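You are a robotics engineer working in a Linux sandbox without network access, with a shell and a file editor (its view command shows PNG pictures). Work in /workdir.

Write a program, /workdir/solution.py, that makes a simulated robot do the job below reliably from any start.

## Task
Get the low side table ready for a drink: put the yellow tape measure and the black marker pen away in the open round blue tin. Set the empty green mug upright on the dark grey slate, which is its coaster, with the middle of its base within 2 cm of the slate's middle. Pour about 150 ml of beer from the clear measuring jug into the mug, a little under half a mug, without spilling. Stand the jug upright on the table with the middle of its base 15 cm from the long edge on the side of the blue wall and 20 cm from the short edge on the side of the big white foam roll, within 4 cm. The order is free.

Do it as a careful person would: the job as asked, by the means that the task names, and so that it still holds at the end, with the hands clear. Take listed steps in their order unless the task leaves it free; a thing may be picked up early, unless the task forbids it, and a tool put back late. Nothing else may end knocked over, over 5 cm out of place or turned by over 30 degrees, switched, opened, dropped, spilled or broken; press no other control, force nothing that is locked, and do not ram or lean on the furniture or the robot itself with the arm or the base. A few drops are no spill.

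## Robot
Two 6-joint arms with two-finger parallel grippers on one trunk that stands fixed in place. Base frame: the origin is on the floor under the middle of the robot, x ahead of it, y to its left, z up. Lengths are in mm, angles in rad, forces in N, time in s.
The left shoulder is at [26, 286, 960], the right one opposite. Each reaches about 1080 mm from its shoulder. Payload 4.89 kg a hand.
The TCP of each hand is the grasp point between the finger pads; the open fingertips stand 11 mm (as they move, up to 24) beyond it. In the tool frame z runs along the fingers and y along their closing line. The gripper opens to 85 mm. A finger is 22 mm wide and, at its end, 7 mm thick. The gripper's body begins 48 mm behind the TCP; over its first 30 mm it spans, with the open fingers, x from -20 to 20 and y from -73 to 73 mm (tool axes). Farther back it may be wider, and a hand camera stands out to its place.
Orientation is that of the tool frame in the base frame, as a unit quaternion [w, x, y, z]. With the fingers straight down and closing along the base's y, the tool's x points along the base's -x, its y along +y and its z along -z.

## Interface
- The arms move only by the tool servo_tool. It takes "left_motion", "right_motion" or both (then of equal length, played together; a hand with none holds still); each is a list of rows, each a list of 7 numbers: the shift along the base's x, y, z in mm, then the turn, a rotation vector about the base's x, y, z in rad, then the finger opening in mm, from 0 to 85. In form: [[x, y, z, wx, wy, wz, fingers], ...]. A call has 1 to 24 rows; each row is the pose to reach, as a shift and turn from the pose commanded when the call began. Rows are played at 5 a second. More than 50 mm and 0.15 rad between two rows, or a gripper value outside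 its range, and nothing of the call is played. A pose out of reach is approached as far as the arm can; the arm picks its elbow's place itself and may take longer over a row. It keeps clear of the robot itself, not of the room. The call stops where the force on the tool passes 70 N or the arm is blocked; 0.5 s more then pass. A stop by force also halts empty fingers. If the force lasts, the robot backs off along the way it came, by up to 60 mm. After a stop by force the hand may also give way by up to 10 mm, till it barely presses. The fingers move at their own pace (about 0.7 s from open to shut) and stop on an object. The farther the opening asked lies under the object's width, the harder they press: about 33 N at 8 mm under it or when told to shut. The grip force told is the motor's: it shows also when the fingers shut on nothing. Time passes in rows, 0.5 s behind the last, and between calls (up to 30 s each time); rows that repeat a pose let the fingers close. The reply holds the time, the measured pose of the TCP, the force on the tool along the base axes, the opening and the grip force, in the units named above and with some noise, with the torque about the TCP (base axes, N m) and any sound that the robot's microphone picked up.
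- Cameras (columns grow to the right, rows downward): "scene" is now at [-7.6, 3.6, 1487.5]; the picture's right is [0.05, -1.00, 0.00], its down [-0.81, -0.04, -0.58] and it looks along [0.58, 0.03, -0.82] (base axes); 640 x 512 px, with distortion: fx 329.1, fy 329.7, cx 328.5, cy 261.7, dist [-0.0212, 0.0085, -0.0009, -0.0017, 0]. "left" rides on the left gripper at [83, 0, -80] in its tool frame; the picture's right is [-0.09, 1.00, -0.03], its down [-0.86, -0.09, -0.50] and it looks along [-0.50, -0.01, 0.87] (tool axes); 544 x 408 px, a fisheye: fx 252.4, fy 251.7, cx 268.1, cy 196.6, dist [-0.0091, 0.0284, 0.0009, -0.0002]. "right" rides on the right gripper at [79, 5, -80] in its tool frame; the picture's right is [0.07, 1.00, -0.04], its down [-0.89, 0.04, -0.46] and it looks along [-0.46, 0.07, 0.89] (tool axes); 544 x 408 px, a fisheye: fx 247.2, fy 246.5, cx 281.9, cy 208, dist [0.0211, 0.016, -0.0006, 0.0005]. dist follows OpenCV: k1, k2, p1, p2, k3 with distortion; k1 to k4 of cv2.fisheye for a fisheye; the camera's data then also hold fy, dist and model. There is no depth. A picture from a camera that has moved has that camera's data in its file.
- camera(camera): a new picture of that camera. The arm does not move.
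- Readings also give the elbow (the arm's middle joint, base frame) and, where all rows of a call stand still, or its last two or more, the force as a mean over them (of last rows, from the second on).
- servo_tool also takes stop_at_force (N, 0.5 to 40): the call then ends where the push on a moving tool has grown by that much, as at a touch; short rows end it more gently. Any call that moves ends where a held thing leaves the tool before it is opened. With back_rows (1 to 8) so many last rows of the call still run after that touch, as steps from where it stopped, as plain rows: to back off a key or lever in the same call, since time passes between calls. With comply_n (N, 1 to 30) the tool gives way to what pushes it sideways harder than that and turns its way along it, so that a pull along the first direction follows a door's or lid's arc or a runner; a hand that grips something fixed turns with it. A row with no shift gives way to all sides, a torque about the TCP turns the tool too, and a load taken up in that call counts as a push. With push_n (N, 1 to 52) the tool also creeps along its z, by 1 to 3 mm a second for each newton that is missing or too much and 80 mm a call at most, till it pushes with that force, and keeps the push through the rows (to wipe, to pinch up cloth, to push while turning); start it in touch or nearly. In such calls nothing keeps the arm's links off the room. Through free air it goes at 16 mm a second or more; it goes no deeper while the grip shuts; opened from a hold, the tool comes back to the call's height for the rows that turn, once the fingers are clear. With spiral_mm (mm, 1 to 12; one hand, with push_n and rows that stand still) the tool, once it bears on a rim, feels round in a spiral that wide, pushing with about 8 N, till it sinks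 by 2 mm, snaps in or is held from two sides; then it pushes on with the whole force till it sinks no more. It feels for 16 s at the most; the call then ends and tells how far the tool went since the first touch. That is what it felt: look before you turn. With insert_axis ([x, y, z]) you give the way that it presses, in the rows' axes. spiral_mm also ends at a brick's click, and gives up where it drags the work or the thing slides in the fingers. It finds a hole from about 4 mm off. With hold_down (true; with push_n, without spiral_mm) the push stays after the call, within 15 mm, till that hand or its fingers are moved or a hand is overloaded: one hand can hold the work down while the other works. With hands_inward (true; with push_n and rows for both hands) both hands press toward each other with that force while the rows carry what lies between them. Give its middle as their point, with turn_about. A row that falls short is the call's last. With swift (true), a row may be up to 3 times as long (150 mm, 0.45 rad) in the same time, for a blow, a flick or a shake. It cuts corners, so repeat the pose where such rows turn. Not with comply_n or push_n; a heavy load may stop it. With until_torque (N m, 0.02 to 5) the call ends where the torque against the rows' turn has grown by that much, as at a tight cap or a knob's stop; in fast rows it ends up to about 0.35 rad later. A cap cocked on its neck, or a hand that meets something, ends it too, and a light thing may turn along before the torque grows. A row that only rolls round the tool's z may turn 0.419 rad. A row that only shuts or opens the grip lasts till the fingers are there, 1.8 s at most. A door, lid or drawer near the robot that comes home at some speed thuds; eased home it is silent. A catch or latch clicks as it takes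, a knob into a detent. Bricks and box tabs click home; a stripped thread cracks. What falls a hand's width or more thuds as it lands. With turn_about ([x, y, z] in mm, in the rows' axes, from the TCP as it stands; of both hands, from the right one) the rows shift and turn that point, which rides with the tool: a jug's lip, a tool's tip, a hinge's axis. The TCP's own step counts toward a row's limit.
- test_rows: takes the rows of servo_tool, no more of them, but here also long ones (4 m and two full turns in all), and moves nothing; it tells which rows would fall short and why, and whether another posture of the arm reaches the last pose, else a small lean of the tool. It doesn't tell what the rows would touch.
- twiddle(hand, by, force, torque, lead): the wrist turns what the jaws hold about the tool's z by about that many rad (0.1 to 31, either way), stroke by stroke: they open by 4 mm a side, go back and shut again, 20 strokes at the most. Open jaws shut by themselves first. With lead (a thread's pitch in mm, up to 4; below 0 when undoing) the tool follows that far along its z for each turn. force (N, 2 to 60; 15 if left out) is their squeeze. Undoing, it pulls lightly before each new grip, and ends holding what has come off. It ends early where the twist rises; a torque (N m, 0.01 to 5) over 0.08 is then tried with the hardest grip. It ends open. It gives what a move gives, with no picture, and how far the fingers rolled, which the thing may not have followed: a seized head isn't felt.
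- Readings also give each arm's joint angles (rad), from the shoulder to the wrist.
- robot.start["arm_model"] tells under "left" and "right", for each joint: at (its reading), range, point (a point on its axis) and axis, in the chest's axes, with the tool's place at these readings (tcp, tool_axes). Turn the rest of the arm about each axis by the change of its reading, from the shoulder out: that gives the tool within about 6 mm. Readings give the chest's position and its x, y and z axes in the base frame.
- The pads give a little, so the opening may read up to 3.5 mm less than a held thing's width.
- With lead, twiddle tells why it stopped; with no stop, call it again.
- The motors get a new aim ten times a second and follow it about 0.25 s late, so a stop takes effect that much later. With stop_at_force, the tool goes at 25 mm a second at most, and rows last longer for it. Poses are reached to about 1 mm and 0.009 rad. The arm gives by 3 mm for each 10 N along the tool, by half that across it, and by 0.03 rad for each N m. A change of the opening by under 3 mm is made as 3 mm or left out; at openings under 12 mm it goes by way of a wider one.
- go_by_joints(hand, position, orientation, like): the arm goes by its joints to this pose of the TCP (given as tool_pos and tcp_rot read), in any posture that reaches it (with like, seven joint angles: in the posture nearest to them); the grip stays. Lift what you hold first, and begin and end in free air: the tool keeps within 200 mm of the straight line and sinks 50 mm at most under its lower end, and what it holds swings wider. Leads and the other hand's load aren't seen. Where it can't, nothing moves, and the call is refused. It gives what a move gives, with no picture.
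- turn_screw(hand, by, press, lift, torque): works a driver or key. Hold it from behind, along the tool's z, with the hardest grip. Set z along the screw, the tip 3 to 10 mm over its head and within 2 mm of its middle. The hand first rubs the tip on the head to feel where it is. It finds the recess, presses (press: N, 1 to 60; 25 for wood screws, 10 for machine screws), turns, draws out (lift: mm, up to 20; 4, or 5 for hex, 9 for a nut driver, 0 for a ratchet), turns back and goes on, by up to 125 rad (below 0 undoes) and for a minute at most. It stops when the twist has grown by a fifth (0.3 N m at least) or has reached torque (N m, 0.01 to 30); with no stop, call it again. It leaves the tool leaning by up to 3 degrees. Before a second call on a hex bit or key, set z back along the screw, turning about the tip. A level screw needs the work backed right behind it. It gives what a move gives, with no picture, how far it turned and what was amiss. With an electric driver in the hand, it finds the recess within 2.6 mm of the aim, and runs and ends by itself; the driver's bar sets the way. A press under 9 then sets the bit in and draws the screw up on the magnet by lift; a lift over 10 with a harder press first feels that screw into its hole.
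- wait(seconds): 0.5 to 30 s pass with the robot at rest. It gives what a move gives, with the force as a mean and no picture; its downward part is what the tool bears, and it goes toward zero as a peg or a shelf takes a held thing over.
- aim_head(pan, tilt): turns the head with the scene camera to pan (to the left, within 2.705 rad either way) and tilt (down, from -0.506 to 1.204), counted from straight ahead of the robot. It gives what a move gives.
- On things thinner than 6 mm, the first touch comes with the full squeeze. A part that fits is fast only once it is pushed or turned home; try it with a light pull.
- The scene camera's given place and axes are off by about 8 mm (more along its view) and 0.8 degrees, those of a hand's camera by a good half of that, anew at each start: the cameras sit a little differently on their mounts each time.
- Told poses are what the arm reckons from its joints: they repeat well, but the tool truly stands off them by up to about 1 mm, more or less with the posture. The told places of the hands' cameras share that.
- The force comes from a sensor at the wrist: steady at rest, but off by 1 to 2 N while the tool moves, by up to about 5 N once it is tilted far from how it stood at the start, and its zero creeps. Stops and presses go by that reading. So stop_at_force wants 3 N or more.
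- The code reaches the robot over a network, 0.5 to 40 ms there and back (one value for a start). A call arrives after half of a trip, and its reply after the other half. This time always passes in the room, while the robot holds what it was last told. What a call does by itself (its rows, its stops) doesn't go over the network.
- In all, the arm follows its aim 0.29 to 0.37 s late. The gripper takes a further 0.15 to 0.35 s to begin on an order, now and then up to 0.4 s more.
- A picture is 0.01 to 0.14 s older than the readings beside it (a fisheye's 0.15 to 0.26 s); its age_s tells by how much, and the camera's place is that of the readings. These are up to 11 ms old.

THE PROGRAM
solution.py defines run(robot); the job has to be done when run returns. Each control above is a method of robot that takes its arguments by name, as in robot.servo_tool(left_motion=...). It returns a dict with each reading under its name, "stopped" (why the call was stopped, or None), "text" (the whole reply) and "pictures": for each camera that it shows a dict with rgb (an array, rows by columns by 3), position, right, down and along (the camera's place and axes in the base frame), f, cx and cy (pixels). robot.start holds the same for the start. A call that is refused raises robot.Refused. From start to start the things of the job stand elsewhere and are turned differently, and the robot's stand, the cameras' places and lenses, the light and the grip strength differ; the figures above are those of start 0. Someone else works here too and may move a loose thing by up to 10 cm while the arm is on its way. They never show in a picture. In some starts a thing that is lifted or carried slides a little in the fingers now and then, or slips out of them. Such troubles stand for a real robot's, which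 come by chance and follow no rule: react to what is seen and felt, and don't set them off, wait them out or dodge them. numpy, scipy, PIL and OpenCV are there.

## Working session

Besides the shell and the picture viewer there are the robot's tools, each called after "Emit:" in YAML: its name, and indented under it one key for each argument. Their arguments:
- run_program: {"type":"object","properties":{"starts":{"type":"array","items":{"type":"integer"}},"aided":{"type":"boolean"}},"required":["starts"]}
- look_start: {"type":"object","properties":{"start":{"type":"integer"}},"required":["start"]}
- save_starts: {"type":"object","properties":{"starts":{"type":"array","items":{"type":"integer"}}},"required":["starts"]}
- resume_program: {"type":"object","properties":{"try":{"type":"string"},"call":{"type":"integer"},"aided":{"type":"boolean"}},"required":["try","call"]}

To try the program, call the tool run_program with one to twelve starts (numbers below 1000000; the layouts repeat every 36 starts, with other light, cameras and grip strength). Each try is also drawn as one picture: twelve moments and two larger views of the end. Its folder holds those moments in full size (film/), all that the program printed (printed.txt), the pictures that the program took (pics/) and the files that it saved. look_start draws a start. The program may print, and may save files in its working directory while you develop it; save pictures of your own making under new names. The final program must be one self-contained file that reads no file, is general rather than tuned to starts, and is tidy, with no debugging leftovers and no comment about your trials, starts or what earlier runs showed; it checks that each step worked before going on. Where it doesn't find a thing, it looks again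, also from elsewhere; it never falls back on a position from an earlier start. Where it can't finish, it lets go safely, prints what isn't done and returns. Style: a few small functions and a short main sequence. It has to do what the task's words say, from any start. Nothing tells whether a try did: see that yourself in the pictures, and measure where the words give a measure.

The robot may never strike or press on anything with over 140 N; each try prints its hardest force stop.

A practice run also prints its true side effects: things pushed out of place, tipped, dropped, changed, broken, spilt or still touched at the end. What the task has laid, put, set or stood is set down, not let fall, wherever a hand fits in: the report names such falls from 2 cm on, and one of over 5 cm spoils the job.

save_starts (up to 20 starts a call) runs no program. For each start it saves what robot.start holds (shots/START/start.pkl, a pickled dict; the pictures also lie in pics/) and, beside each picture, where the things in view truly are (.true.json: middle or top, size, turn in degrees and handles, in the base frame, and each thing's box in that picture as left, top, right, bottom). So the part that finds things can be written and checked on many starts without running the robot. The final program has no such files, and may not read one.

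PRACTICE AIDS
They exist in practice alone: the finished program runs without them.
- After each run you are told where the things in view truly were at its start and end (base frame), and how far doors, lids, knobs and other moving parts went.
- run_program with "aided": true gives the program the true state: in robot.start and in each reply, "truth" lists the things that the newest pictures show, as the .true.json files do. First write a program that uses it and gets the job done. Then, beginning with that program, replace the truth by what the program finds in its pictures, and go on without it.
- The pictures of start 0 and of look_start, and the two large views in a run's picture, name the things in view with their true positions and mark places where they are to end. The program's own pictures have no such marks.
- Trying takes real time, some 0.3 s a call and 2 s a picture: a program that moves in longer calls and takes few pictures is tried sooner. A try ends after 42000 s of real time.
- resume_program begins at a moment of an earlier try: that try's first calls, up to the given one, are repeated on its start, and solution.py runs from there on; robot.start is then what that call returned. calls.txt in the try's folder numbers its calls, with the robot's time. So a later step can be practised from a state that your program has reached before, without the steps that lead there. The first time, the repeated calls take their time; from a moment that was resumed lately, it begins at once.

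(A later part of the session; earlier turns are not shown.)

```bash
cd /workdir && cat > lib_t.py <<'E'
import json,pickle,numpy as np
def truth(s):
    T={}
    for c in ('scene','left','right'):
        for t in json.load(open(f'shots/{s}/pics/000_{c}.true.json'))['things']:
            k=t['name']+('_top' if 'top' in t else '')
            T[k]=t
    return T
def start(s): return pickle.load(open(f'shots/{s}/start.pkl','rb'))
E
python3 -c "
from lib_t import *
S=start(0)
for k,v in S.items():
    if k!='pictures': print(k,':',v)
print({k:(v if k!='rgb' else v.shape) for k,v in S['pictures']['left'].items()})
names=set()
for s in range(40): names|=set(truth(s))
print(names)
for n in sorted(names):
    print(n)
    for s in range(40):
        t=truth(s).get(n)
        if t: print('  ',s,t.get('centre',t.get('top')),t.get('size'),t.get('yaw'),t.get('tilt'),t.get('handles',''),t.get('now',''))
"
```

```text
stopped : None
text : time: 0.0
left_tool_pos: [639.2, 135.8, 835.8]
left_tcp_rot: [0.0, 0.0, 1.0, 0.0]
left_force: [0.0, 0.0, 0.0]
left_wrist_torque: [0.0, 0.0, 0.0]
left_gripper_width: 85.2
left_grasp_force: 0.1
left_joint angles: [0.248, 0.555, 0.0, 1.686, 2.241, 1.571, 0.248]
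left_elbow: [274.9, 358.0, 1320.9]
right_tool_pos: [468.8, -391.0, 844.2]
right_tcp_rot: [0.0, -0.001, 1.0, 0.0]
right_force: [0.0, 0.0, 0.0]
right_wrist_torque: [0.0, 0.0, 0.0]
right_gripper_width: 85.2
right_grasp_force: 0.0
right_joint angles: [-0.264, 0.075, 0.0, 2.358, 2.433, 1.571, -0.265]
right_elbow: [92.8, -421.1, 1383.9]
chest position: [-0.1, -0.0, 959.9]
chest axes: [[1.0, 0.0005, 0.0], [-0.0005, 1.0, 0.0], [0.0, 0.0, 1.0]]
head pan, tilt: [0.047, 0.955]
time : 0.0
left_tool_pos : [639.2, 135.8, 835.8]
left_tcp_rot : [0.0, 0.0, 1.0, 0.0]
left_force : [0.0, 0.0, 0.0]
left_wrist_torque : [0.0, 0.0, 0.0]
left_gripper_width : 85.2
left_grasp_force : 0.1
left_joint angles : [0.248, 0.555, 0.0, 1.686, 2.241, 1.571, 0.248]
left_elbow : [274.9, 358.0, 1320.9]
right_tool_pos : [468.8, -391.0, 844.2]
right_tcp_rot : [0.0, -0.001, 1.0, 0.0]
right_force : [0.0, 0.0, 0.0]
right_wrist_torque : [0.0, 0.0, 0.0]
right_gripper_width : 85.2
right_grasp_force : 0.0
right_joint angles : [-0.264, 0.075, 0.0, 2.358, 2.433, 1.571, -0.265]
right_elbow : [92.8, -421.1, 1383.9]
chest position : [-0.1, -0.0, 959.9]
chest axes : [[1.0, 0.0005, 0.0], [-0.0005, 1.0, 0.0], [0.0, 0.0, 1.0]]
head pan, tilt : [0.047, 0.955]
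arm_model : {'left': {'at': [0.24731, 0.55536, 0.0, 1.68546, 2.24065, 1.57097, 0.24714], 'range': [[-2.96706, 2.96706], [-1.65806, 1.95477], [0.0, 0.0], [0.03491, 2.86234], [-1.15192, 4.76475], [-2.96706, 2.96706], [-3.05433, 3.05433]], 'point': [[60.0, 420.0, 0.0], [26.2, 286.2, 0.0], [26.2, 286.2, 0.0], [275.5, 358.3, 361.1], [573.4, 283.1, 117.7], [542.3, 160.0, 117.7], [639.3, 135.5, 17.7]], 'axis': [[0.0, 0.0, -1.0], [0.2449, 0.9696, 0.0], [0.0, 0.0, 0.0], [0.2449, 0.9696, 0.0], [-0.2449, -0.9696, 0.0], [0.9696, -0.2449, -0.0001], [0.0001, -0.0002, 1.0]], 'slides': [False, False, False, False, False, False, False], 'tcp': [639.3, 135.5, -124.4], 'tool_axes': [[-1.0, 0.0003, 0.0001], [0.0003, 1.0, 0.0002], [-0.0001, 0.0002, -1.0]]}, 'right': {'at': [-0.26354, 0.07487, 0.0, 2.35811, 2.43299, 1.57045, -0.26442], 'range': [[-2.96706, 2.96706], [-1.65806, 1.95477], [0.0, 0.0], [0.03491, 2.86234], [-1.15192, 4.76475], [-2.96706, 2.96706], [-3.05433, 3.05433]], 'point': [[60.0, -420.0, 0.0], [95.9, -286.8, 0.0], [95.9, -286.8, 0.0], [92.5, -421.5, 423.8], [338.8, -488.0, 126.2], [371.9, -365.4, 126.2], [468.5, -391.4, 26.2]], 'axis': [[0.0, 0.0, 1.0], [0.2604, 0.9655, 0.0], [0.0, 0.0, 0.0], [0.2604, 0.9655, 0.0], [-0.2604, -0.9655, 0.0], [-0.9655, 0.2604, -0.0001], [0.0002, 0.0003, -1.0]], 'slides': [False, False, False, False, False, False, False], 'tcp': [468.5, -391.3, -115.8], 'tool_axes': [[-1.0, -0.001, -0.0002], [-0.001, 1.0, 0.0003], [0.0002, 0.0003, -1.0]]}}
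{'position': array([555.8, 135.3, 916.6]), 'right': array([0.086 , 0.9958, 0.0336]), 'down': array([ 0.8616, -0.0913,  0.4993]), 'along': array([ 0.5003, -0.014 , -0.8657]), 'f': 252.4, 'cx': 268.1, 'cy': 196.6, 'fy': 251.7, 'dist': array([-0.0091,  0.0284,  0.0009, -0.0002]), 'model': 'fisheye', 'age_s': 0.204, 'rgb': (408, 544, 3)}
{'orange torch', 'torch button', 'marker pen', 'biscuit tin', 'measuring jug', 'marker cap', 'bottle cap', 'lot sticker', 'spray head', 'kitchen spray trigger', 'tape measure lock', 'mug', 'plastic strip coil', 'measuring tape', 'lid', 'packing foam roll', 'tape measure', 'slate_top', 'dark cabinet left door', 'slate', 'low side table_top'}
biscuit tin
   0 [834.0, 12.0, 483.0] [196.0, 196.0, 85.0] -5.0 0  
   1 [748.0, 72.0, 474.0] [196.0, 196.0, 85.0] -7.0 0  
   2 [853.0, 8.0, 487.0] [196.0, 196.0, 85.0] -5.0 0  
   3 [821.0, 177.0, 490.0] [196.0, 196.0, 85.0] 2.0 0  
   4 [810.0, 78.0, 490.0] [196.0, 196.0, 85.0] -6.0 0  
   5 [812.0, 85.0, 489.0] [196.0, 196.0, 85.0] 1.0 0  
   6 [825.0, 161.0, 491.0] [196.0, 196.0, 85.0] 3.0 0  
   7 [801.0, 189.0, 492.0] [196.0, 196.0, 85.0] 6.0 0  
   8 [872.0, 109.0, 476.0] [196.0, 196.0, 85.0] -3.0 0  
   9 [782.0, 24.0, 488.0] [196.0, 196.0, 85.0] -7.0 0  
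   10 [851.0, 242.0, 475.0] [196.0, 196.0, 85.0] 5.0 0  
   11 [809.0, 129.0, 488.0] [196.0, 196.0, 85.0] 0.0 0  
   12 [800.0, 125.0, 479.0] [196.0, 196.0, 85.0] -3.0 0  
   13 [851.0, 129.0, 479.0] [196.0, 196.0, 85.0] 0.0 0  
   14 [805.0, 54.0, 484.0] [196.0, 196.0, 85.0] -3.0 0  
   15 [827.0, 174.0, 484.0] [196.0, 196.0, 85.0] 1.0 0  
   16 [779.0, 42.0, 484.0] [196.0, 196.0, 85.0] -6.0 0  
   17 [871.0, 57.0, 482.0] [196.0, 196.0, 85.0] -4.0 0  
   18 [846.0, 29.0, 489.0] [196.0, 196.0, 85.0] -4.0 0  
   19 [766.0, 113.0, 492.0] [196.0, 196.0, 85.0] 2.0 0  
   20 [803.0, 251.0, 486.0] [196.0, 196.0, 85.0] 6.0 0  
   21 [801.0, 30.0, 486.0] [196.0, 196.0, 85.0] -3.0 0  
   22 [871.0, 75.0, 483.0] [196.0, 196.0, 85.0] 93.0 0  
   23 [816.0, 184.0, 484.0] [196.0, 196.0, 85.0] 3.0 0  
   24 [860.0, 122.0, 475.0] [196.0, 196.0, 85.0] -1.0 0  
   25 [782.0, 169.0, 480.0] [196.0, 196.0, 85.0] 2.0 0  
   26 [844.0, 95.0, 473.0] [196.0, 196.0, 85.0] -3.0 0  
   27 [814.0, 69.0, 490.0] [196.0, 196.0, 85.0] -4.0 0  
   28 [775.0, 42.0, 474.0] [196.0, 196.0, 85.0] -2.0 0  
   29 [837.0, 210.0, 486.0] [196.0, 196.0, 85.0] 5.0 0  
   30 [833.0, 71.0, 482.0] [196.0, 196.0, 85.0] -3.0 0  
   31 [799.0, 166.0, 485.0] [196.0, 196.0, 85.0] 1.0 0  
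   32 [800.0, 195.0, 489.0] [196.0, 196.0, 85.0] 3.0 0  
   33 [949.0, -32.0, 490.0] [196.0, 196.0, 85.0] 171.0 0  
   34 [817.0, 251.0, 487.0] [196.0, 196.0, 85.0] 6.0 0  
   35 [773.0, 195.0, 476.0] [196.0, 196.0, 85.0] 6.0 0  
   36 [834.0, 12.0, 483.0] [196.0, 196.0, 85.0] -5.0 0  
   37 [748.0, 72.0, 474.0] [196.0, 196.0, 85.0] -7.0 0  
   38 [853.0, 8.0, 487.0] [196.0, 196.0, 85.0] -5.0 0  
   39 [821.0, 177.0, 490.0] [196.0, 196.0, 85.0] 2.0 0  
bottle cap
   13 [768.0, -704.0, 496.0] [22.0, 22.0, 14.0] 24.0 0  
   25 [724.0, -666.0, 497.0] [22.0, 22.0, 14.0] 26.0 0  
   29 [822.0, -628.0, 503.0] [22.0, 22.0, 14.0] 29.0 0  
dark cabinet left door
   0 [831.0, 485.0, 827.0] None None None [[963.0, 441.0, 901.0]] 0.0
   1 [752.0, 568.0, 819.0] None None None [[887.0, 529.0, 892.0]] 0.0
   5 [766.0, 556.0, 834.0] None None None [[902.0, 524.0, 907.0]] 0.0
   6 [762.0, 629.0, 836.0] None None None [[899.0, 602.0, 909.0]] 0.0
   7 [706.0, 652.0, 836.0] None None None [[844.0, 634.0, 909.0]] 0.0
   8 [858.0, 581.0, 821.0] None None None [[991.0, 540.0, 894.0]] 0.0
   12 [783.0, 598.0, 824.0] None None None [[917.0, 557.0, 897.0]] 0.0
   13 [807.0, 599.0, 823.0] None None None [[942.0, 567.0, 897.0]] 0.0
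   15 [773.0, 644.0, 828.0] None None None [[910.0, 614.0, 901.0]] 0.0
   16 [785.0, 514.0, 829.0] None None None [[916.0, 467.0, 902.0]] 0.0
   17 [861.0, 530.0, 826.0] None None None [[994.0, 487.0, 900.0]] 0.0
   19 [706.0, 581.0, 836.0] None None None [[843.0, 553.0, 909.0]] 0.0
   25 [724.0, 638.0, 824.0] None None None [[861.0, 609.0, 898.0]] 0.0
   26 [826.0, 567.0, 817.0] None None None [[959.0, 527.0, 890.0]] 0.0
   27 [803.0, 542.0, 834.0] None None None [[937.0, 499.0, 908.0]] 0.0
   28 [753.0, 514.0, 818.0] None None None [[887.0, 475.0, 892.0]] 0.0
   30 [817.0, 544.0, 826.0] None None None [[950.0, 503.0, 900.0]] 0.0
   31 [748.0, 636.0, 829.0] None None None [[885.0, 605.0, 902.0]] 0.0
   32 [735.0, 663.0, 833.0] None None None [[873.0, 637.0, 907.0]] 0.0
   34 [725.0, 715.0, 831.0] None None None [[864.0, 696.0, 905.0]] 0.0
   35 [677.0, 658.0, 820.0] None None None [[816.0, 641.0, 893.0]] 0.0
   36 [831.0, 485.0, 827.0] None None None [[963.0, 441.0, 901.0]] 0.0
   37 [752.0, 568.0, 819.0] None None None [[887.0, 529.0, 892.0]] 0.0
   38 [848.0, 481.0, 832.0] None None None [[981.0, 437.0, 905.0]] 0.0
   39 [764.0, 646.0, 835.0] None None None [[900.0, 617.0, 908.0]] 0.0
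kitchen spray trigger
   25 [821.0, -608.0, 463.0] None None None [[826.0, -606.0, 454.0]] -0.0
   29 [916.0, -565.0, 469.0] None None None [[921.0, -563.0, 460.0]] -0.0
lid
   1 [864.0, 293.0, 449.0] [202.0, 202.0, 34.0] -2.0 0 [[864.0, 293.0, 461.0]] 
   4 [909.0, 269.0, 464.0] [202.0, 202.0, 34.0] -6.0 0 [[909.0, 269.0, 476.0]] 
   5 [891.0, 286.0, 464.0] [202.0, 202.0, 34.0] 1.0 0 [[891.0, 286.0, 476.0]] 
   15 [902.0, 376.0, 458.0] [202.0, 202.0, 34.0] 1.0 0 [[902.0, 376.0, 471.0]] 
   19 [839.0, 315.0, 466.0] [202.0, 202.0, 34.0] 2.0 0 [[839.0, 315.0, 478.0]] 
   22 [882.0, 302.0, 457.0] [202.0, 202.0, 34.0] 1.0 0 [[882.0, 302.0, 469.0]] 
   25 [856.0, 371.0, 455.0] [202.0, 202.0, 34.0] 2.0 0 [[856.0, 371.0, 467.0]] 
   27 [908.0, 263.0, 464.0] [202.0, 202.0, 34.0] -4.0 0 [[908.0, 263.0, 477.0]] 
   28 [863.0, 238.0, 449.0] [202.0, 202.0, 34.0] -2.0 0 [[863.0, 238.0, 461.0]] 
   30 [924.0, 266.0, 456.0] [202.0, 202.0, 34.0] -3.0 0 [[924.0, 266.0, 469.0]] 
   31 [876.0, 367.0, 459.0] [202.0, 202.0, 34.0] 1.0 0 [[876.0, 367.0, 472.0]] 
   32 [871.0, 399.0, 464.0] [202.0, 202.0, 34.0] 3.0 0 [[871.0, 399.0, 476.0]] 
   34 [876.0, 458.0, 461.0] [202.0, 202.0, 34.0] 6.0 0 [[876.0, 458.0, 474.0]] 
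   35 [830.0, 403.0, 450.0] [202.0, 202.0, 34.0] 6.0 0 [[830.0, 403.0, 463.0]] 
   37 [864.0, 293.0, 449.0] [202.0, 202.0, 34.0] -2.0 0 [[864.0, 293.0, 461.0]] 
lot sticker
   24 [1003.0, -273.0, 433.0] [90.0, 58.0, 0.0] -1.0 0  
   32 [966.0, -191.0, 447.0] [90.0, 58.0, 0.0] 3.0 0  
low side table_top
   0 [759.0, -52.0, 441.0] [520.0, 680.0] -5.0 None  
   1 [704.0, 29.0, 432.0] [520.0, 680.0] -2.0 None  
   2 [778.0, -56.0, 445.0] [520.0, 680.0] -5.0 None  
   3 [754.0, 105.0, 448.0] [520.0, 680.0] 2.0 None  
   4 [733.0, 15.0, 447.0] [520.0, 680.0] -6.0 None  
   5 [743.0, 15.0, 447.0] [520.0, 680.0] 1.0 None  
   6 [758.0, 88.0, 449.0] [520.0, 680.0] 3.0 None  
   7 [739.0, 112.0, 449.0] [520.0, 680.0] 6.0 None  
   8 [798.0, 43.0, 434.0] [520.0, 680.0] -3.0 None  
   9 [704.0, -37.0, 446.0] [520.0, 680.0] -7.0 None  
   10 [787.0, 166.0, 432.0] [520.0, 680.0] 5.0 None  
   11 [739.0, 58.0, 446.0] [520.0, 680.0] 0.0 None  
   12 [727.0, 59.0, 437.0] [520.0, 680.0] -3.0 None  
   13 [781.0, 59.0, 437.0] [520.0, 680.0] 0.0 None  
   14 [731.0, -11.0, 441.0] [520.0, 680.0] -3.0 None  
   15 [759.0, 102.0, 441.0] [520.0, 680.0] 1.0 None  
   16 [702.0, -21.0, 442.0] [520.0, 680.0] -6.0 None  
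   17 [796.0, -8.0, 440.0] [520.0, 680.0] -4.0 None  
   18 [772.0, -36.0, 446.0] [520.0, 680.0] -4.0 None  
   19 [699.0, 40.0, 449.0] [520.0, 680.0] 2.0 None  
   20 [741.0, 174.0, 444.0] [520.0, 680.0] 6.0 None  
   21 [727.0, -35.0, 444.0] [520.0, 680.0] -3.0 None  
   22 [735.0, 30.0, 440.0] [520.0, 680.0] 1.0 None  
   23 [710.0, 123.0, 441.0] [520.0, 680.0] 3.0 None  
   24 [789.0, 52.0, 432.0] [520.0, 680.0] -1.0 None  
   25 [714.0, 97.0, 438.0] [520.0, 680.0] 2.0 None  
   26 [770.0, 28.0, 430.0] [520.0, 680.0] -3.0 None  
   27 [740.0, 4.0, 448.0] [520.0, 680.0] -4.0 None  
   28 [702.0, -25.0, 432.0] [520.0, 680.0] -2.0 None  
   29 [773.0, 134.0, 444.0] [520.0, 680.0] 5.0 None  
   30 [759.0, 5.0, 440.0] [520.0, 680.0] -3.0 None  
   31 [730.0, 95.0, 442.0] [520.0, 680.0] 1.0 None  
   32 [734.0, 122.0, 447.0] [520.0, 680.0] 3.0 None  
   33 [761.0, -66.0, 448.0] [520.0, 680.0] -6.0 None  
   34 [755.0, 174.0, 445.0] [520.0, 680.0] 6.0 None  
   35 [711.0, 118.0, 433.0] [520.0, 680.0] 6.0 None  
   36 [759.0, -52.0, 441.0] [520.0, 680.0] -5.0 None  
   37 [704.0, 29.0, 432.0] [520.0, 680.0] -2.0 None  
   38 [778.0, -56.0, 445.0] [520.0, 680.0] -5.0 None  
   39 [754.0, 105.0, 448.0] [520.0, 680.0] 2.0 None  
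marker cap
   0 [573.0, -292.0, 449.0] [17.0, 17.0, 28.0] -5.0 89  
   1 [529.0, -219.0, 441.0] [17.0, 17.0, 28.0] -2.0 89  
   2 [593.0, -297.0, 454.0] [17.0, 17.0, 28.0] -5.0 89  
   3 [597.0, -155.0, 457.0] [17.0, 17.0, 28.0] 2.0 89  
   4 [545.0, -223.0, 456.0] [17.0, 17.0, 28.0] -5.0 89  
   5 [580.0, -241.0, 456.0] [17.0, 17.0, 28.0] 1.0 89  
   6 [605.0, -173.0, 458.0] [17.0, 17.0, 28.0] 3.0 89  
   7 [604.0, -159.0, 458.0] [17.0, 17.0, 28.0] 6.0 89  
   8 [619.0, -201.0, 443.0] [17.0, 17.0, 28.0] -3.0 89  
   10 [645.0, -102.0, 441.0] [17.0, 17.0, 28.0] 5.0 89  
   11 [576.0, -198.0, 455.0] [17.0, 17.0, 28.0] 1.0 89  
   12 [548.0, -186.0, 446.0] [17.0, 17.0, 28.0] -3.0 89  
   13 [617.0, -196.0, 445.0] [17.0, 17.0, 28.0] 0.0 89  
   14 [551.0, -255.0, 450.0] [17.0, 17.0, 28.0] -3.0 89  
   15 [600.0, -156.0, 450.0] [17.0, 17.0, 28.0] 1.0 89  
   16 [512.0, -257.0, 451.0] [17.0, 17.0, 28.0] -6.0 89  
   17 [614.0, -250.0, 448.0] [17.0, 17.0, 28.0] -4.0 89  
   19 [544.0, -220.0, 458.0] [17.0, 17.0, 28.0] 2.0 89  
   20 [603.0, -97.0, 452.0] [17.0, 17.0, 28.0] 6.0 89  
   21 [548.0, -280.0, 452.0] [17.0, 17.0, 28.0] -3.0 89  
   22 [572.0, -225.0, 449.0] [17.0, 17.0, 28.0] 1.0 89  
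   23 [557.0, -139.0, 450.0] [17.0, 17.0, 28.0] 3.0 89  
   24 [622.0, -200.0, 441.0] [17.0, 17.0, 28.0] 0.0 89  
   25 [557.0, -163.0, 446.0] [17.0, 17.0, 28.0] 2.0 89  
   26 [592.0, -217.0, 439.0] [17.0, 17.0, 28.0] -3.0 89  
   28 [526.0, -272.0, 440.0] [17.0, 17.0, 28.0] -2.0 89  
   29 [630.0, -133.0, 452.0] [17.0, 17.0, 28.0] 5.0 89  
   30 [579.0, -239.0, 448.0] [17.0, 17.0, 28.0] -3.0 89  
   31 [569.0, -162.0, 451.0] [17.0, 17.0, 28.0] 1.0 89  
   32 [581.0, -140.0, 455.0] [17.0, 17.0, 28.0] 3.0 89  
   33 [570.0, -301.0, 456.0] [17.0, 17.0, 28.0] -6.0 89  
   34 [618.0, -96.0, 453.0] [17.0, 17.0, 28.0] 6.0 89  
   35 [576.0, -154.0, 442.0] [17.0, 17.0, 28.0] 7.0 89  
   36 [573.0, -292.0, 449.0] [17.0, 17.0, 28.0] -5.0 89  
   37 [529.0, -219.0, 441.0] [17.0, 17.0, 28.0] -2.0 89  
   38 [593.0, -297.0, 454.0] [17.0, 17.0, 28.0] -5.0 89  
   39 [597.0, -155.0, 457.0] [17.0, 17.0, 28.0] 2.0 89  
marker pen
   0 [575.0, -243.0, 449.0] [15.0, 15.0, 112.0] -5.0 89  
   1 [529.0, -171.0, 440.0] [15.0, 15.0, 112.0] -2.0 89  
   2 [595.0, -248.0, 453.0] [15.0, 15.0, 112.0] -5.0 89  
   3 [593.0, -107.0, 456.0] [15.0, 15.0, 112.0] 2.0 89  
   4 [547.0, -174.0, 455.0] [15.0, 15.0, 112.0] -5.0 89  
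   5 [578.0, -193.0, 455.0] [15.0, 15.0, 112.0] 1.0 89  
   6 [600.0, -125.0, 457.0] [15.0, 15.0, 112.0] 3.0 89  
   7 [596.0, -112.0, 457.0] [15.0, 15.0, 112.0] 6.0 89  
   8 [619.0, -153.0, 442.0] [15.0, 15.0, 112.0] -3.0 89  
   9 [515.0, -223.0, 454.0] [15.0, 15.0, 112.0] -7.0 89  
   10 [639.0, -54.0, 440.0] [15.0, 15.0, 112.0] 5.0 89  
   11 [574.0, -149.0, 454.0] [15.0, 15.0, 112.0] 0.0 89  
   12 [548.0, -138.0, 445.0] [15.0, 15.0, 112.0] -3.0 89  
   13 [614.0, -148.0, 445.0] [15.0, 15.0, 112.0] 0.0 89  
   14 [552.0, -207.0, 449.0] [15.0, 15.0, 112.0] -3.0 89  
   15 [596.0, -108.0, 449.0] [15.0, 15.0, 112.0] 1.0 89  
   16 [514.0, -209.0, 450.0] [15.0, 15.0, 112.0] -6.0 89  
   17 [615.0, -202.0, 448.0] [15.0, 15.0, 112.0] -4.0 89  
   18 [591.0, -230.0, 454.0] [15.0, 15.0, 112.0] -4.0 89  
   19 [539.0, -172.0, 457.0] [15.0, 15.0, 112.0] 2.0 89  
   20 [596.0, -49.0, 452.0] [15.0, 15.0, 112.0] 6.0 89  
   21 [548.0, -231.0, 452.0] [15.0, 15.0, 112.0] -3.0 89  
< truncated lines 241-374 >
...4.0 4  
   26 [546.0, 342.0, 450.0] [138.0, 44.0, 44.0] 65.0 4  
   27 [565.0, 274.0, 467.0] [138.0, 44.0, 44.0] 122.0 4  
   30 [555.0, 299.0, 459.0] [138.0, 44.0, 44.0] 115.0 4  
   31 [486.0, 365.0, 462.0] [138.0, 44.0, 44.0] 69.0 4  
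   32 [543.0, 390.0, 467.0] [138.0, 44.0, 44.0] 52.0 4  
   33 [567.0, 216.0, 467.0] [138.0, 44.0, 44.0] 61.0 4  
   34 [493.0, 452.0, 464.0] [138.0, 44.0, 44.0] 104.0 4  
   35 [516.0, 349.0, 453.0] [138.0, 44.0, 44.0] 102.0 4  
   36 [582.0, 237.0, 460.0] [138.0, 44.0, 44.0] 95.0 4  
   37 [512.0, 306.0, 452.0] [138.0, 44.0, 44.0] 118.0 4  
   38 [600.0, 222.0, 465.0] [138.0, 44.0, 44.0] 37.0 4  
   39 [498.0, 360.0, 468.0] [138.0, 44.0, 44.0] 91.0 4  
packing foam roll
   4 [492.0, -627.0, 462.0] [211.0, 188.0, 911.0] -6.0 0  
   6 [609.0, -581.0, 437.0] [206.0, 179.0, 856.0] 3.0 0  
   8 [580.0, -607.0, 445.0] [208.0, 188.0, 903.0] -3.0 0  
   9 [451.0, -675.0, 430.0] [205.0, 180.0, 849.0] -7.0 0  
   12 [512.0, -592.0, 438.0] [210.0, 178.0, 882.0] -3.0 0  
   13 [604.0, -604.0, 447.0] [218.0, 183.0, 901.0] 0.0 0  
   14 [513.0, -661.0, 449.0] [207.0, 191.0, 895.0] -3.0 0  
   18 [548.0, -684.0, 451.0] [218.0, 179.0, 889.0] -4.0 0  
   22 [562.0, -633.0, 453.0] [220.0, 180.0, 906.0] 1.0 0  
   23 [563.0, -546.0, 457.0] [219.0, 191.0, 912.0] 3.0 0  
   24 [604.0, -608.0, 444.0] [220.0, 185.0, 903.0] -1.0 0  
   25 [557.0, -571.0, 427.0] [213.0, 188.0, 858.0] 2.0 0  
   26 [557.0, -623.0, 445.0] [208.0, 179.0, 909.0] -3.0 0  
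   27 [517.0, -645.0, 462.0] [219.0, 190.0, 908.0] -4.0 0  
   28 [494.0, -679.0, 448.0] [217.0, 178.0, 913.0] -2.0 0  
   29 [650.0, -541.0, 435.0] [221.0, 185.0, 863.0] 5.0 0  
   33 [512.0, -705.0, 439.0] [209.0, 185.0, 863.0] -6.0 0  
   36 [526.0, -697.0, 453.0] [211.0, 179.0, 904.0] -5.0 0  
   38 [547.0, -702.0, 451.0] [205.0, 179.0, 891.0] -5.0 0  
   39 [596.0, -563.0, 435.0] [219.0, 187.0, 855.0] 2.0 0  
plastic strip coil
   0 [711.0, 188.0, 480.0] [153.0, 113.0, 78.0] -51.0 0  
   1 [634.0, 214.0, 474.0] [138.0, 102.0, 84.0] 28.0 0  
   2 [738.0, 167.0, 481.0] [154.0, 114.0, 73.0] 2.0 0  
   3 [647.0, 370.0, 485.0] [142.0, 105.0, 75.0] 17.0 0  
   4 [706.0, 271.0, 489.0] [141.0, 105.0, 84.0] -18.0 0  
   5 [635.0, 299.0, 484.0] [140.0, 104.0, 74.0] -10.0 0  
   6 [697.0, 333.0, 486.0] [139.0, 103.0, 73.0] 17.0 0  
   7 [654.0, 359.0, 487.0] [141.0, 104.0, 76.0] 9.0 0  
   8 [710.0, 251.0, 476.0] [152.0, 113.0, 84.0] -25.0 0  
   9 [696.0, 242.0, 487.0] [140.0, 103.0, 83.0] -53.0 0  
   10 [694.0, 413.0, 471.0] [138.0, 102.0, 77.0] -3.0 0  
   11 [664.0, 335.0, 486.0] [154.0, 114.0, 80.0] 32.0 0  
   12 [677.0, 309.0, 477.0] [155.0, 115.0, 81.0] 48.0 0  
   13 [725.0, 328.0, 474.0] [139.0, 103.0, 75.0] 5.0 0  
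   14 [649.0, 264.0, 483.0] [143.0, 106.0, 84.0] -56.0 0  
   15 [667.0, 385.0, 484.0] [147.0, 109.0, 84.0] 36.0 0  
   16 [651.0, 261.0, 482.0] [138.0, 102.0, 79.0] 47.0 0  
   17 [748.0, 196.0, 476.0] [153.0, 113.0, 74.0] 30.0 0  
   18 [731.0, 211.0, 485.0] [159.0, 118.0, 78.0] 37.0 0  
   19 [583.0, 229.0, 488.0] [150.0, 111.0, 78.0] -37.0 0  
   20 [656.0, 389.0, 486.0] [159.0, 118.0, 84.0] 59.0 0  
   21 [693.0, 187.0, 484.0] [139.0, 103.0, 80.0] 9.0 0  
   22 [611.0, 271.0, 481.0] [151.0, 112.0, 82.0] -38.0 0  
   23 [636.0, 342.0, 481.0] [141.0, 105.0, 80.0] -45.0 0  
   24 [729.0, 310.0, 474.0] [155.0, 115.0, 83.0] 43.0 0  
   25 [632.0, 305.0, 478.0] [146.0, 108.0, 81.0] 48.0 0  
   26 [709.0, 262.0, 467.0] [151.0, 112.0, 74.0] 31.0 0  
   27 [689.0, 241.0, 486.0] [157.0, 117.0, 77.0] -30.0 0  
   28 [633.0, 253.0, 469.0] [154.0, 114.0, 74.0] 35.0 0  
   29 [701.0, 397.0, 480.0] [147.0, 109.0, 73.0] 19.0 0  
   30 [678.0, 235.0, 477.0] [153.0, 113.0, 75.0] -19.0 0  
   31 [639.0, 360.0, 484.0] [159.0, 118.0, 83.0] -1.0 0  
   32 [662.0, 354.0, 487.0] [151.0, 112.0, 81.0] 47.0 0  
   33 [699.0, 153.0, 484.0] [148.0, 110.0, 73.0] -29.0 0  
   34 [664.0, 395.0, 481.0] [141.0, 104.0, 72.0] 11.0 0  
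   35 [605.0, 375.0, 472.0] [152.0, 113.0, 77.0] -22.0 0  
   36 [711.0, 188.0, 480.0] [153.0, 113.0, 78.0] -51.0 0  
   37 [634.0, 214.0, 474.0] [138.0, 102.0, 84.0] 28.0 0  
   38 [738.0, 167.0, 481.0] [154.0, 114.0, 73.0] 2.0 0  
   39 [647.0, 370.0, 485.0] [142.0, 105.0, 75.0] 17.0 0  
slate
   0 [557.0, -26.0, 445.0] [170.0, 120.0, 9.0] 174.0 0  
   1 [516.0, 46.0, 436.0] [170.0, 120.0, 9.0] -64.0 0  
   2 [631.0, -70.0, 449.0] [170.0, 120.0, 9.0] 110.0 0  
   3 [563.0, 62.0, 452.0] [170.0, 120.0, 9.0] -20.0 0  
   4 [552.0, 14.0, 452.0] [170.0, 120.0, 9.0] -159.0 0  
   5 [578.0, -2.0, 451.0] [170.0, 120.0, 9.0] -6.0 0  
   6 [545.0, 32.0, 453.0] [170.0, 120.0, 9.0] -89.0 0  
   7 [594.0, 31.0, 454.0] [170.0, 120.0, 9.0] -172.0 0  
   8 [596.0, 39.0, 438.0] [170.0, 120.0, 9.0] 31.0 0  
   9 [534.0, -43.0, 450.0] [170.0, 120.0, 9.0] -7.0 0  
   10 [624.0, 114.0, 437.0] [170.0, 120.0, 9.0] 173.0 0  
   11 [569.0, 23.0, 450.0] [170.0, 120.0, 9.0] 176.0 0  
   13 [654.0, 39.0, 441.0] [170.0, 120.0, 9.0] -104.0 0  
   14 [571.0, -40.0, 446.0] [170.0, 120.0, 9.0] -162.0 0  
   15 [565.0, 57.0, 446.0] [170.0, 120.0, 9.0] 150.0 0  
   16 [479.0, 25.0, 446.0] [170.0, 120.0, 9.0] 100.0 0  
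   17 [637.0, 0.0, 444.0] [170.0, 120.0, 9.0] 66.0 0  
   18 [562.0, -35.0, 451.0] [170.0, 120.0, 9.0] 30.0 0  
   20 [564.0, 131.0, 448.0] [170.0, 120.0, 9.0] 63.0 0  
   21 [571.0, -53.0, 448.0] [170.0, 120.0, 9.0] 10.0 0  
   22 [581.0, 57.0, 445.0] [170.0, 120.0, 9.0] -152.0 0  
   23 [500.0, 55.0, 446.0] [170.0, 120.0, 9.0] 19.0 0  
   24 [617.0, 46.0, 437.0] [170.0, 120.0, 9.0] -174.0 0  
   26 [612.0, 13.0, 435.0] [170.0, 120.0, 9.0] 135.0 0  
   27 [568.0, -13.0, 452.0] [170.0, 120.0, 9.0] 12.0 0  
   29 [587.0, 83.0, 448.0] [170.0, 120.0, 9.0] 178.0 0  
   30 [601.0, -36.0, 444.0] [170.0, 120.0, 9.0] 14.0 0  
   31 [543.0, 95.0, 447.0] [170.0, 120.0, 9.0] -16.0 0  
   33 [608.0, -122.0, 452.0] [170.0, 120.0, 9.0] -1.0 0  
   34 [573.0, 164.0, 449.0] [170.0, 120.0, 9.0] -92.0 0  
   36 [557.0, -26.0, 445.0] [170.0, 120.0, 9.0] 174.0 0  
   37 [516.0, 46.0, 436.0] [170.0, 120.0, 9.0] -64.0 0  
   38 [631.0, -70.0, 449.0] [170.0, 120.0, 9.0] 110.0 0  
slate_top
   0 [557.0, -26.0, 450.0] [156.0, 108.0] 174.0 None  
   1 [516.0, 46.0, 441.0] [156.0, 108.0] -64.0 None  
   2 [631.0, -70.0, 454.0] [156.0, 108.0] 110.0 None  
   3 [563.0, 62.0, 457.0] [156.0, 108.0] -20.0 None  
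   4 [552.0, 14.0, 456.0] [156.0, 108.0] -159.0 None  
   5 [578.0, -2.0, 456.0] [156.0, 108.0] -6.0 None  
   6 [545.0, 32.0, 458.0] [156.0, 108.0] -89.0 None  
   7 [594.0, 31.0, 458.0] [156.0, 108.0] -172.0 None  
   8 [596.0, 39.0, 443.0] [156.0, 108.0] 31.0 None  
   9 [534.0, -43.0, 455.0] [156.0, 108.0] -7.0 None  
   10 [624.0, 114.0, 441.0] [156.0, 108.0] 173.0 None  
   11 [569.0, 23.0, 455.0] [156.0, 108.0] 176.0 None  
   12 [550.0, 87.0, 446.0] [156.0, 108.0] 169.0 None  
   13 [654.0, 39.0, 446.0] [156.0, 108.0] -104.0 None  
   14 [571.0, -40.0, 450.0] [156.0, 108.0] -162.0 None  
   15 [565.0, 57.0, 450.0] [156.0, 108.0] 150.0 None  
   16 [479.0, 25.0, 451.0] [156.0, 108.0] 100.0 None  
   17 [637.0, 0.0, 449.0] [156.0, 108.0] 66.0 None  
   18 [562.0, -35.0, 455.0] [156.0, 108.0] 30.0 None  
   19 [493.0, -11.0, 458.0] [156.0, 108.0] 18.0 None  
   20 [564.0, 131.0, 453.0] [156.0, 108.0] 63.0 None  
   21 [571.0, -53.0, 453.0] [156.0, 108.0] 10.0 None  
   22 [581.0, 57.0, 449.0] [156.0, 108.0] -152.0 None  
   23 [500.0, 55.0, 450.0] [156.0, 108.0] 19.0 None  
   24 [617.0, 46.0, 441.0] [156.0, 108.0] -174.0 None  
   25 [528.0, 26.0, 447.0] [156.0, 108.0] -11.0 None  
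   26 [612.0, 13.0, 439.0] [156.0, 108.0] 135.0 None  
   27 [568.0, -13.0, 457.0] [156.0, 108.0] 12.0 None  
   28 [492.0, -91.0, 441.0] [156.0, 108.0] 3.0 None  
   29 [587.0, 83.0, 453.0] [156.0, 108.0] 178.0 None  
   30 [601.0, -36.0, 449.0] [156.0, 108.0] 14.0 None  
   31 [543.0, 95.0, 451.0] [156.0, 108.0] -16.0 None  
   32 [555.0, 119.0, 456.0] [156.0, 108.0] 33.0 None  
   33 [608.0, -122.0, 457.0] [156.0, 108.0] -1.0 None  
   34 [573.0, 164.0, 454.0] [156.0, 108.0] -92.0 None  
   35 [464.0, 65.0, 442.0] [156.0, 108.0] -66.0 None  
   36 [557.0, -26.0, 450.0] [156.0, 108.0] 174.0 None  
   37 [516.0, 46.0, 441.0] [156.0, 108.0] -64.0 None  
   38 [631.0, -70.0, 454.0] [156.0, 108.0] 110.0 None  
   39 [563.0, 62.0, 457.0] [156.0, 108.0] -20.0 None  
spray head
   24 [832.0, -666.0, 385.0] [102.0, 32.0, 235.0] -165.0 0  
   25 [787.0, -619.0, 390.0] [102.0, 32.0, 235.0] -162.0 0  
   27 [741.0, -716.0, 400.0] [102.0, 32.0, 235.0] -168.0 0  
   29 [883.0, -577.0, 396.0] [102.0, 32.0, 235.0] -159.0 0  
tape measure
   0 [578.0, 86.0, 478.0] [80.0, 38.0, 74.0] 1.0 0  
   1 [443.0, 233.0, 469.0] [80.0, 38.0, 74.0] 92.0 0  
   2 [547.0, 100.0, 482.0] [80.0, 38.0, 74.0] 52.0 0  
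   3 [574.0, 185.0, 485.0] [80.0, 38.0, 74.0] -21.0 0  
   4 [494.0, 125.0, 484.0] [80.0, 38.0, 74.0] 13.0 0  
   5 [616.0, 127.0, 484.0] [80.0, 38.0, 74.0] -75.0 0  
   6 [532.0, 206.0, 486.0] [80.0, 38.0, 74.0] -93.0 0  
   7 [549.0, 242.0, 486.0] [80.0, 38.0, 74.0] 13.0 0  
   8 [574.0, 227.0, 471.0] [80.0, 38.0, 74.0] 67.0 0  
   9 [533.0, 111.0, 483.0] [80.0, 38.0, 74.0] -52.0 0  
   10 [647.0, 267.0, 469.0] [80.0, 38.0, 74.0] -95.0 0  
   11 [484.0, 170.0, 483.0] [80.0, 38.0, 74.0] -52.0 0  
   12 [636.0, 220.0, 474.0] [80.0, 38.0, 74.0] 179.0 0  
   13 [651.0, 203.0, 474.0] [80.0, 38.0, 74.0] 4.0 0  
   14 [532.0, 79.0, 478.0] [80.0, 38.0, 74.0] -176.0 0  
   15 [593.0, 217.0, 478.0] [80.0, 38.0, 74.0] 85.0 0  
   16 [630.0, 112.0, 479.0] [80.0, 38.0, 74.0] -58.0 0  
   17 [572.0, 149.0, 477.0] [80.0, 38.0, 74.0] -57.0 0  
   18 [652.0, 120.0, 483.0] [80.0, 38.0, 74.0] -19.0 0  
   19 [457.0, 142.0, 486.0] [80.0, 38.0, 74.0] -60.0 0  
   20 [469.0, 320.0, 481.0] [80.0, 38.0, 74.0] -61.0 0  
   21 [565.0, 114.0, 481.0] [80.0, 38.0, 74.0] -32.0 0  
   22 [498.0, 187.0, 477.0] [80.0, 38.0, 74.0] 86.0 0  
   23 [590.0, 233.0, 478.0] [80.0, 38.0, 74.0] -64.0 0  
   24 [537.0, 227.0, 469.0] [80.0, 38.0, 74.0] 102.0 0  
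   25 [470.0, 230.0, 475.0] [80.0, 38.0, 74.0] 71.0 0  
   26 [660.0, 127.0, 467.0] [80.0, 38.0, 74.0] -6.0 0  
   27 [639.0, 101.0, 485.0] [80.0, 38.0, 74.0] -34.0 0  
   28 [480.0, 34.0, 469.0] [80.0, 38.0, 74.0] -48.0 0  
   29 [636.0, 230.0, 481.0] [80.0, 38.0, 74.0] -156.0 0  
   30 [530.0, 129.0, 477.0] [80.0, 38.0, 74.0] -105.0 0  
   31 [529.0, 246.0, 479.0] [80.0, 38.0, 74.0] 33.0 0  
   32 [478.0, 267.0, 484.0] [80.0, 38.0, 74.0] 124.0 0  
   33 [601.0, 70.0, 485.0] [80.0, 38.0, 74.0] -50.0 0  
   34 [479.0, 301.0, 482.0] [80.0, 38.0, 74.0] -60.0 0  
   35 [447.0, 252.0, 470.0] [80.0, 38.0, 74.0] -38.0 0  
   36 [578.0, 86.0, 478.0] [80.0, 38.0, 74.0] 1.0 0  
   37 [443.0, 233.0, 469.0] [80.0, 38.0, 74.0] 92.0 0  
   38 [547.0, 100.0, 482.0] [80.0, 38.0, 74.0] 52.0 0  
   39 [574.0, 185.0, 485.0] [80.0, 38.0, 74.0] -21.0 0  
tape measure lock
   0 [533.0, 85.0, 481.0] None None None [[530.0, 85.0, 481.0]] 0.1
   1 [445.0, 188.0, 472.0] None None None [[445.0, 185.0, 472.0]] 0.1
   2 [520.0, 64.0, 485.0] None None None [[517.0, 62.0, 485.0]] 0.1
   3 [533.0, 201.0, 488.0] None None None [[529.0, 202.0, 488.0]] 0.1
   4 [450.0, 115.0, 487.0] None None None [[447.0, 114.0, 487.0]] 0.1
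   5 [604.0, 170.0, 487.0] None None None [[604.0, 174.0, 487.0]] 0.1
   6 [534.0, 250.0, 489.0] None None None [[535.0, 254.0, 489.0]] 0.1
   7 [506.0, 233.0, 489.0] None None None [[503.0, 232.0, 489.0]] 0.1
   8 [557.0, 186.0, 474.0] None None None [[556.0, 183.0, 474.0]] 0.1
   9 [506.0, 146.0, 486.0] None None None [[504.0, 149.0, 486.0]] 0.1
   11 [457.0, 205.0, 486.0] None None None [[454.0, 207.0, 486.0]] 0.1
   12 [681.0, 219.0, 477.0] None None None [[684.0, 219.0, 477.0]] 0.1
   13 [607.0, 200.0, 477.0] None None None [[603.0, 200.0, 477.0]] 0.1
   14 [577.0, 82.0, 481.0] None None None [[580.0, 82.0, 481.0]] 0.1
   15 [589.0, 173.0, 481.0] None None None [[588.0, 170.0, 481.0]] 0.1
   16 [607.0, 150.0, 482.0] None None None [[605.0, 153.0, 482.0]] 0.1
   17 [548.0, 187.0, 480.0] None None None [[546.0, 190.0, 480.0]] 0.1
   18 [610.0, 134.0, 486.0] None None None [[607.0, 136.0, 486.0]] 0.1
   21 [527.0, 138.0, 484.0] None None None [[524.0, 140.0, 484.0]] 0.1
   22 [494.0, 143.0, 480.0] None None None [[494.0, 139.0, 480.0]] 0.1
   23 [571.0, 273.0, 481.0] None None None [[569.0, 276.0, 481.0]] 0.1
   24 [546.0, 183.0, 472.0] None None None [[547.0, 180.0, 472.0]] 0.1
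   25 [456.0, 188.0, 478.0] None None None [[455.0, 185.0, 478.0]] 0.1
   26 [616.0, 132.0, 470.0] None None None [[613.0, 132.0, 470.0]] 0.1
   27 [602.0, 126.0, 488.0] None None None [[599.0, 128.0, 488.0]] 0.1
   29 [676.0, 247.0, 484.0] None None None [[680.0, 249.0, 484.0]] 0.1
   30 [542.0, 172.0, 480.0] None None None [[543.0, 176.0, 480.0]] 0.1
   31 [492.0, 222.0, 482.0] None None None [[489.0, 220.0, 482.0]] 0.1
   32 [504.0, 230.0, 487.0] None None None [[505.0, 227.0, 487.0]] 0.1
   33 [573.0, 104.0, 488.0] None None None [[571.0, 107.0, 488.0]] 0.1
   34 [457.0, 340.0, 485.0] None None None [[455.0, 343.0, 485.0]] 0.1
   36 [533.0, 85.0, 481.0] None None None [[530.0, 85.0, 481.0]] 0.1
   37 [445.0, 188.0, 472.0] None None None [[445.0, 185.0, 472.0]] 0.1
   38 [520.0, 65.0, 485.0] None None None [[517.0, 62.0, 485.0]] 0.1
   39 [533.0, 201.0, 488.0] None None None [[529.0, 202.0, 488.0]] 0.1
torch button
   1 [509.0, 312.0, 469.0] None None None  -0.0
   2 [605.0, 226.0, 482.0] None None None  -0.0
   3 [498.0, 367.0, 485.0] None None None  -0.0
   4 [597.0, 324.0, 485.0] None None None  -0.0
   5 [490.0, 298.0, 484.0] None None None  -0.0
   6 [560.0, 367.0, 486.0] None None None  -0.0
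   7 [522.0, 364.0, 486.0] None None None  -0.0
   8 [617.0, 359.0, 471.0] None None None  -0.0
   9 [540.0, 289.0, 483.0] None None None  -0.0
   10 [543.0, 455.0, 470.0] None None None  -0.0
   11 [533.0, 301.0, 483.0] None None None  -0.0
   12 [520.0, 355.0, 474.0] None None None  -0.0
   14 [544.0, 281.0, 479.0] None None None  -0.0
   15 [524.0, 382.0, 479.0] None None None  -0.0
   16 [522.0, 294.0, 479.0] None None None  -0.0
   17 [586.0, 302.0, 477.0] None None None  -0.0
   20 [500.0, 419.0, 481.0] None None None  -0.0
   21 [531.0, 272.0, 481.0] None None None  -0.0
   22 [512.0, 336.0, 478.0] None None None  -0.0
   23 [491.0, 370.0, 479.0] None None None  -0.0
   26 [549.0, 348.0, 468.0] None None None  -0.0
   27 [562.0, 280.0, 485.0] None None None  -0.0
   29 [531.0, 441.0, 481.0] None None None  -0.0
   30 [552.0, 305.0, 477.0] None None None  -0.0
   31 [489.0, 371.0, 480.0] None None None  -0.0
   32 [547.0, 396.0, 484.0] None None None  -0.0
   33 [571.0, 222.0, 485.0] None None None  -0.0
   34 [491.0, 459.0, 482.0] None None None  -0.0
   35 [514.0, 356.0, 471.0] None None None  -0.0
   36 [581.0, 243.0, 478.0] None None None  -0.0
   37 [509.0, 312.0, 469.0] None None None  -0.0
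   38 [605.0, 226.0, 482.0] None None None  -0.0
   39 [498.0, 367.0, 485.0] None None None  -0.0
```

```bash
cd /workdir && python3 -c "
from lib_t import *
for s in range(36):
    T=truth(s); tb=T['low side table_top']; a=np.radians(tb['yaw']); R=np.array([[np.cos(a),np.sin(a)],[-np.sin(a),np.cos(a)]])
    o='%2d '%s
    for n in ['measuring jug','mug','marker pen','slate_top','tape measure','biscuit tin']:
        t=T.get(n)
        if not t: o+=' -- |'; continue
        p=R@(np.array(t.get('centre',t.get('top')))[:2]-tb['top'][:2])
        o+='%4d %4d %4d|'%(p[0],p[1],t['yaw']-tb['yaw'])
    print(o,T['measuring jug']['size'],T['mug']['size'] if s<3 else '')
print([ (s,truth(s)['measuring tape']) for s in range(40) if 'measuring tape' in truth(s)][:1])
print(set(tuple(truth(s)['mug']['size']) for s in range(40)))
for s in range(0,40,4):
    S=start(s); print(S['left_tool_pos'],S['right_tool_pos'],S['head pan, tilt'],S['pictures']['scene']['position'], S['left_tcp_rot'])
"
python3 -c "
import cv2,numpy as np
ims=[cv2.resize(cv2.imread(f'/workdir/shots/{s}/pics/000_scene.png')[150:390,190:530],None,fx=1.5,fy=1.5,interpolation=cv2.INTER_CUBIC) for s in [0,1,2,3,7,10,22,23,33]]
cv2.imwrite('/workdir/m.png',np.vstack([np.hstack(ims[i:i+3]) for i in (0,3,6)]))"
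```

```text
 0   58 -188   88|-149 -333    0|-166 -206    0|-203    8  179|-192  121    6|  69   70    0| [173.0, 120.0, 145.0] [116.0, 78.0, 95.0]
 1   44 -200    0|-184 -325    0|-167 -205    0|-188   10  -62|-267  194   94|  42   44   -5| [173.0, 120.0, 145.0] [116.0, 78.0, 95.0]
 2   15 -150  -92|  21 -322    0|-165 -207    0|-145  -26  115|-243  135   57|  69   70    0| [173.0, 120.0, 145.0] [116.0, 78.0, 95.0]
 3   38 -247  -89|-154 -334    0|-168 -206    0|-192  -36  -22|-177   86  -23|  69   69    0| [173.0, 120.0, 145.0] 
 4   87 -279  -87| -90 -332    0|-165 -207    1|-179  -19 -153|-249   84   19|  69   70    0| [173.0, 120.0, 145.0] 
 5   43 -200    0| -98 -329    0|-168 -205    0|-165  -14   -7|-125  114  -76|  70   68    0| [173.0, 120.0, 145.0] 
 6  -18 -128    3|   2 -311    0|-168 -204    0|-215  -44  -92|-219  129  -96|  70   69    0| [173.0, 120.0, 145.0] 
 7   46 -199    0| -84 -260    0|-165 -207    0|-152  -65 -178|-175  149    7|  69   70    0| [173.0, 120.0, 145.0] 
 8  210 -190  -95|  66 -168    0|-168 -205    0|-201  -14   34|-233  172   70|  70   69    0| [173.0, 120.0, 145.0] 
 9   68 -234 -153|-114 -326    0|-164 -207    0|-168  -26    0|-187  126  -45|  69   70    0| [173.0, 120.0, 145.0] 
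10   44 -199    0|   8 -323    0|-166 -206    0|-166  -37  168|-130  112 -100|  70   70    0| [173.0, 120.0, 145.0] 
11   46 -200    0|  58 -319    0|-165 -207    0|-170  -35  176|-255  112  -52|  70   71    0| [173.0, 120.0, 145.0] 
12   43 -133   21| -25 -329    0|-168 -206    0|-178   18  172| -99  156  182|  69   69    0| [173.0, 120.0, 145.0] 
13   75 -269   86| -86 -323    0|-167 -207    0|-127  -20 -104|-130  144    4|  70   70    0| [173.0, 120.0, 145.0] 
14   44 -158   -4| -43 -311    0|-168 -205    0|-158  -37 -159|-203   79 -173|  70   68    0| [173.0, 120.0, 145.0] 
15   24 -167  -78|  25 -314    0|-166 -207    0|-194  -41  149|-163  117   84|  69   70    0| [173.0, 120.0, 145.0] 
16   64 -236  -84| -74 -197    0|-167 -206    0|-226   22  106| -85  124  -52|  69   70    0| [173.0, 120.0, 145.0] 
17   24 -197   -9| -64 -323    0|-167 -206    0|-159   -3   70|-234  140  -53|  70   70    0| [173.0, 120.0, 145.0] 
18  210 -173   72|  25 -311    0|-167 -206    0|-209  -13   34|-130  147  -15|  69   70    0| [173.0, 120.0, 145.0] 
19   55 -227   -4|  -1  -81    0|-167 -206    0|-207  -43   16|-238  110  -62|  69   70    0| [173.0, 120.0, 145.0] 
20   44 -199    0|-180 -335    0|-167 -206    0|-180  -24   57|-255  173  -67|  69   70    0| [173.0, 120.0, 145.0] 
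21   43 -200    0|  83 -332    0|-168 -205    0|-154  -26   13|-169  140  -29|  70   68    0| [173.0, 120.0, 145.0] 
22   42 -199    0| -72 -320    0|-169 -204    0|-153   29 -153|-234  161   85| 136   42   92| [173.0, 120.0, 145.0] 
23   56 -238  -94|-167 -324    0|-168 -204    0|-213  -56   16|-114  116  -67| 109   55    0| [173.0, 120.0, 145.0] 
24   46 -199    0|  46 -330    0|-165 -206    0|-171   -9 -173|-255  170  103|  69   71    0| [173.0, 120.0, 145.0] 
25   85 -262  -91| -64 -334    0|-167 -205    0|-188  -64  -13|-239  141   69|  70   69    0| [173.0, 120.0, 145.0] 
26   79 -241 -101| -75 -237    0|-167 -206    0|-156  -23  138|-115   93   -3|  70   70    0| [173.0, 120.0, 145.0] 
27   45 -200    0|  31 -328    0|-167 -206    0|-170  -28   16|-107   89  -30|  69   70    0| [173.0, 120.0, 145.0] 
28   44 -168  -12| -37 -330    0|-168 -205    0|-207  -73    5|-223   51  -46|  70   69    0| [173.0, 120.0, 145.0] 
29   42 -194  109|-169 -324    0|-167 -205    0|-189  -34  173|-128  107 -161|  70   70    0| [173.0, 120.0, 145.0] 
30  192 -195  163|-111 -321    0|-168 -205    0|-155  -49   17|-235  111 -102|  70   69    0| [173.0, 120.0, 145.0] 
31   58 -182   77| -93 -330    0|-167 -206    0|-186    3  -17|-198  154   32|  70   69    0| [173.0, 120.0, 145.0] 
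32   79 -295  -87|  47 -138    0|-168 -205    0|-178    6   30|-248  158  121|  69   69    0| [173.0, 120.0, 145.0] 
33   44 -200    0|-100 -326    0|-167 -205    0|-146  -71    5|-173  118  -44| 183   53  177| [173.0, 120.0, 145.0] 
34   90 -225   92| -72 -145    0|-167 -206    0|-182    9  -98|-261  155  -66|  69   70    0| [173.0, 120.0, 145.0] 
35   41 -173   10|  91 -312    0|-165 -207    0|-251  -26  -72|-248  160  -44|  69   70    0| [173.0, 120.0, 145.0] 
[(1, {'name': 'measuring tape', 'centre': [443.0, 219.0, 438.0], 'handles': [[445.0, 191.0, 439.0]], 'moves': 'slides', 'axis': [0.04, -1.0, 0.0], 'now': -0.0, 'shut_open': [0.0, 204.0], 'box': [484, 84, 493, 95]})]
{(116.0, 78.0, 95.0)}
[639.2, 135.8, 835.8] [468.8, -391.0, 844.2] [0.047, 0.955] [  -7.6    3.6 1487.5] [0.0, 0.0, 1.0, 0.0]
[680.1, 109.1, 785.7] [525.8, -395.2, 780.5] [-0.155, 0.939] [  -7.4  -12.3 1488.7] [0.0, 0.0, 1.0, 0.0]
[701.9, 186.7, 809.1] [642.8, -334.0, 773.4] [-0.209, 1.009] [ -13.   -15.5 1483.2] [0.001, 0.0, 1.0, 0.0]
[666.5, 241.8, 866.4] [651.2, -371.1, 833.8] [0.264, 0.96] [ -10.5   20.4 1487. ] [0.001, 0.0, 1.0, 0.0]
[620.4, 110.1, 851.0] [603.1, -338.6, 854.3] [-0.197, 1.002] [ -12.2  -14.7 1483.9] [0.0, 0.0, 1.0, 0.0]
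[584.8, 254.9, 876.8] [725.0, -220.7, 824.5] [0.007, 0.873] [-2.3000e+00  6.0000e-01  1.4941e+03] [-0.001, -0.001, 1.0, 0.0]
[647.7, 158.3, 859.9] [713.8, -343.5, 762.5] [-0.22, 0.92] [  -7.2  -17.7 1490.2] [0.001, 0.001, 1.0, 0.0]
[758.0, 160.0, 813.5] [628.6, -463.7, 834.6] [0.033, 1.038] [ -13.5    2.3 1481.1] [0.0, -0.001, 1.0, 0.0]
[695.1, 324.0, 804.3] [735.1, -211.9, 784.0] [0.314, 1.115] [ -22.6   20.5 1475.7] [0.0, 0.0, 1.0, 0.0]
[627.4, 157.7, 803.8] [519.0, -442.9, 779.5] [-0.141, 0.827] [-5.0000e-01 -1.2200e+01  1.4979e+03] [0.0, 0.0, 1.0, 0.0]
```

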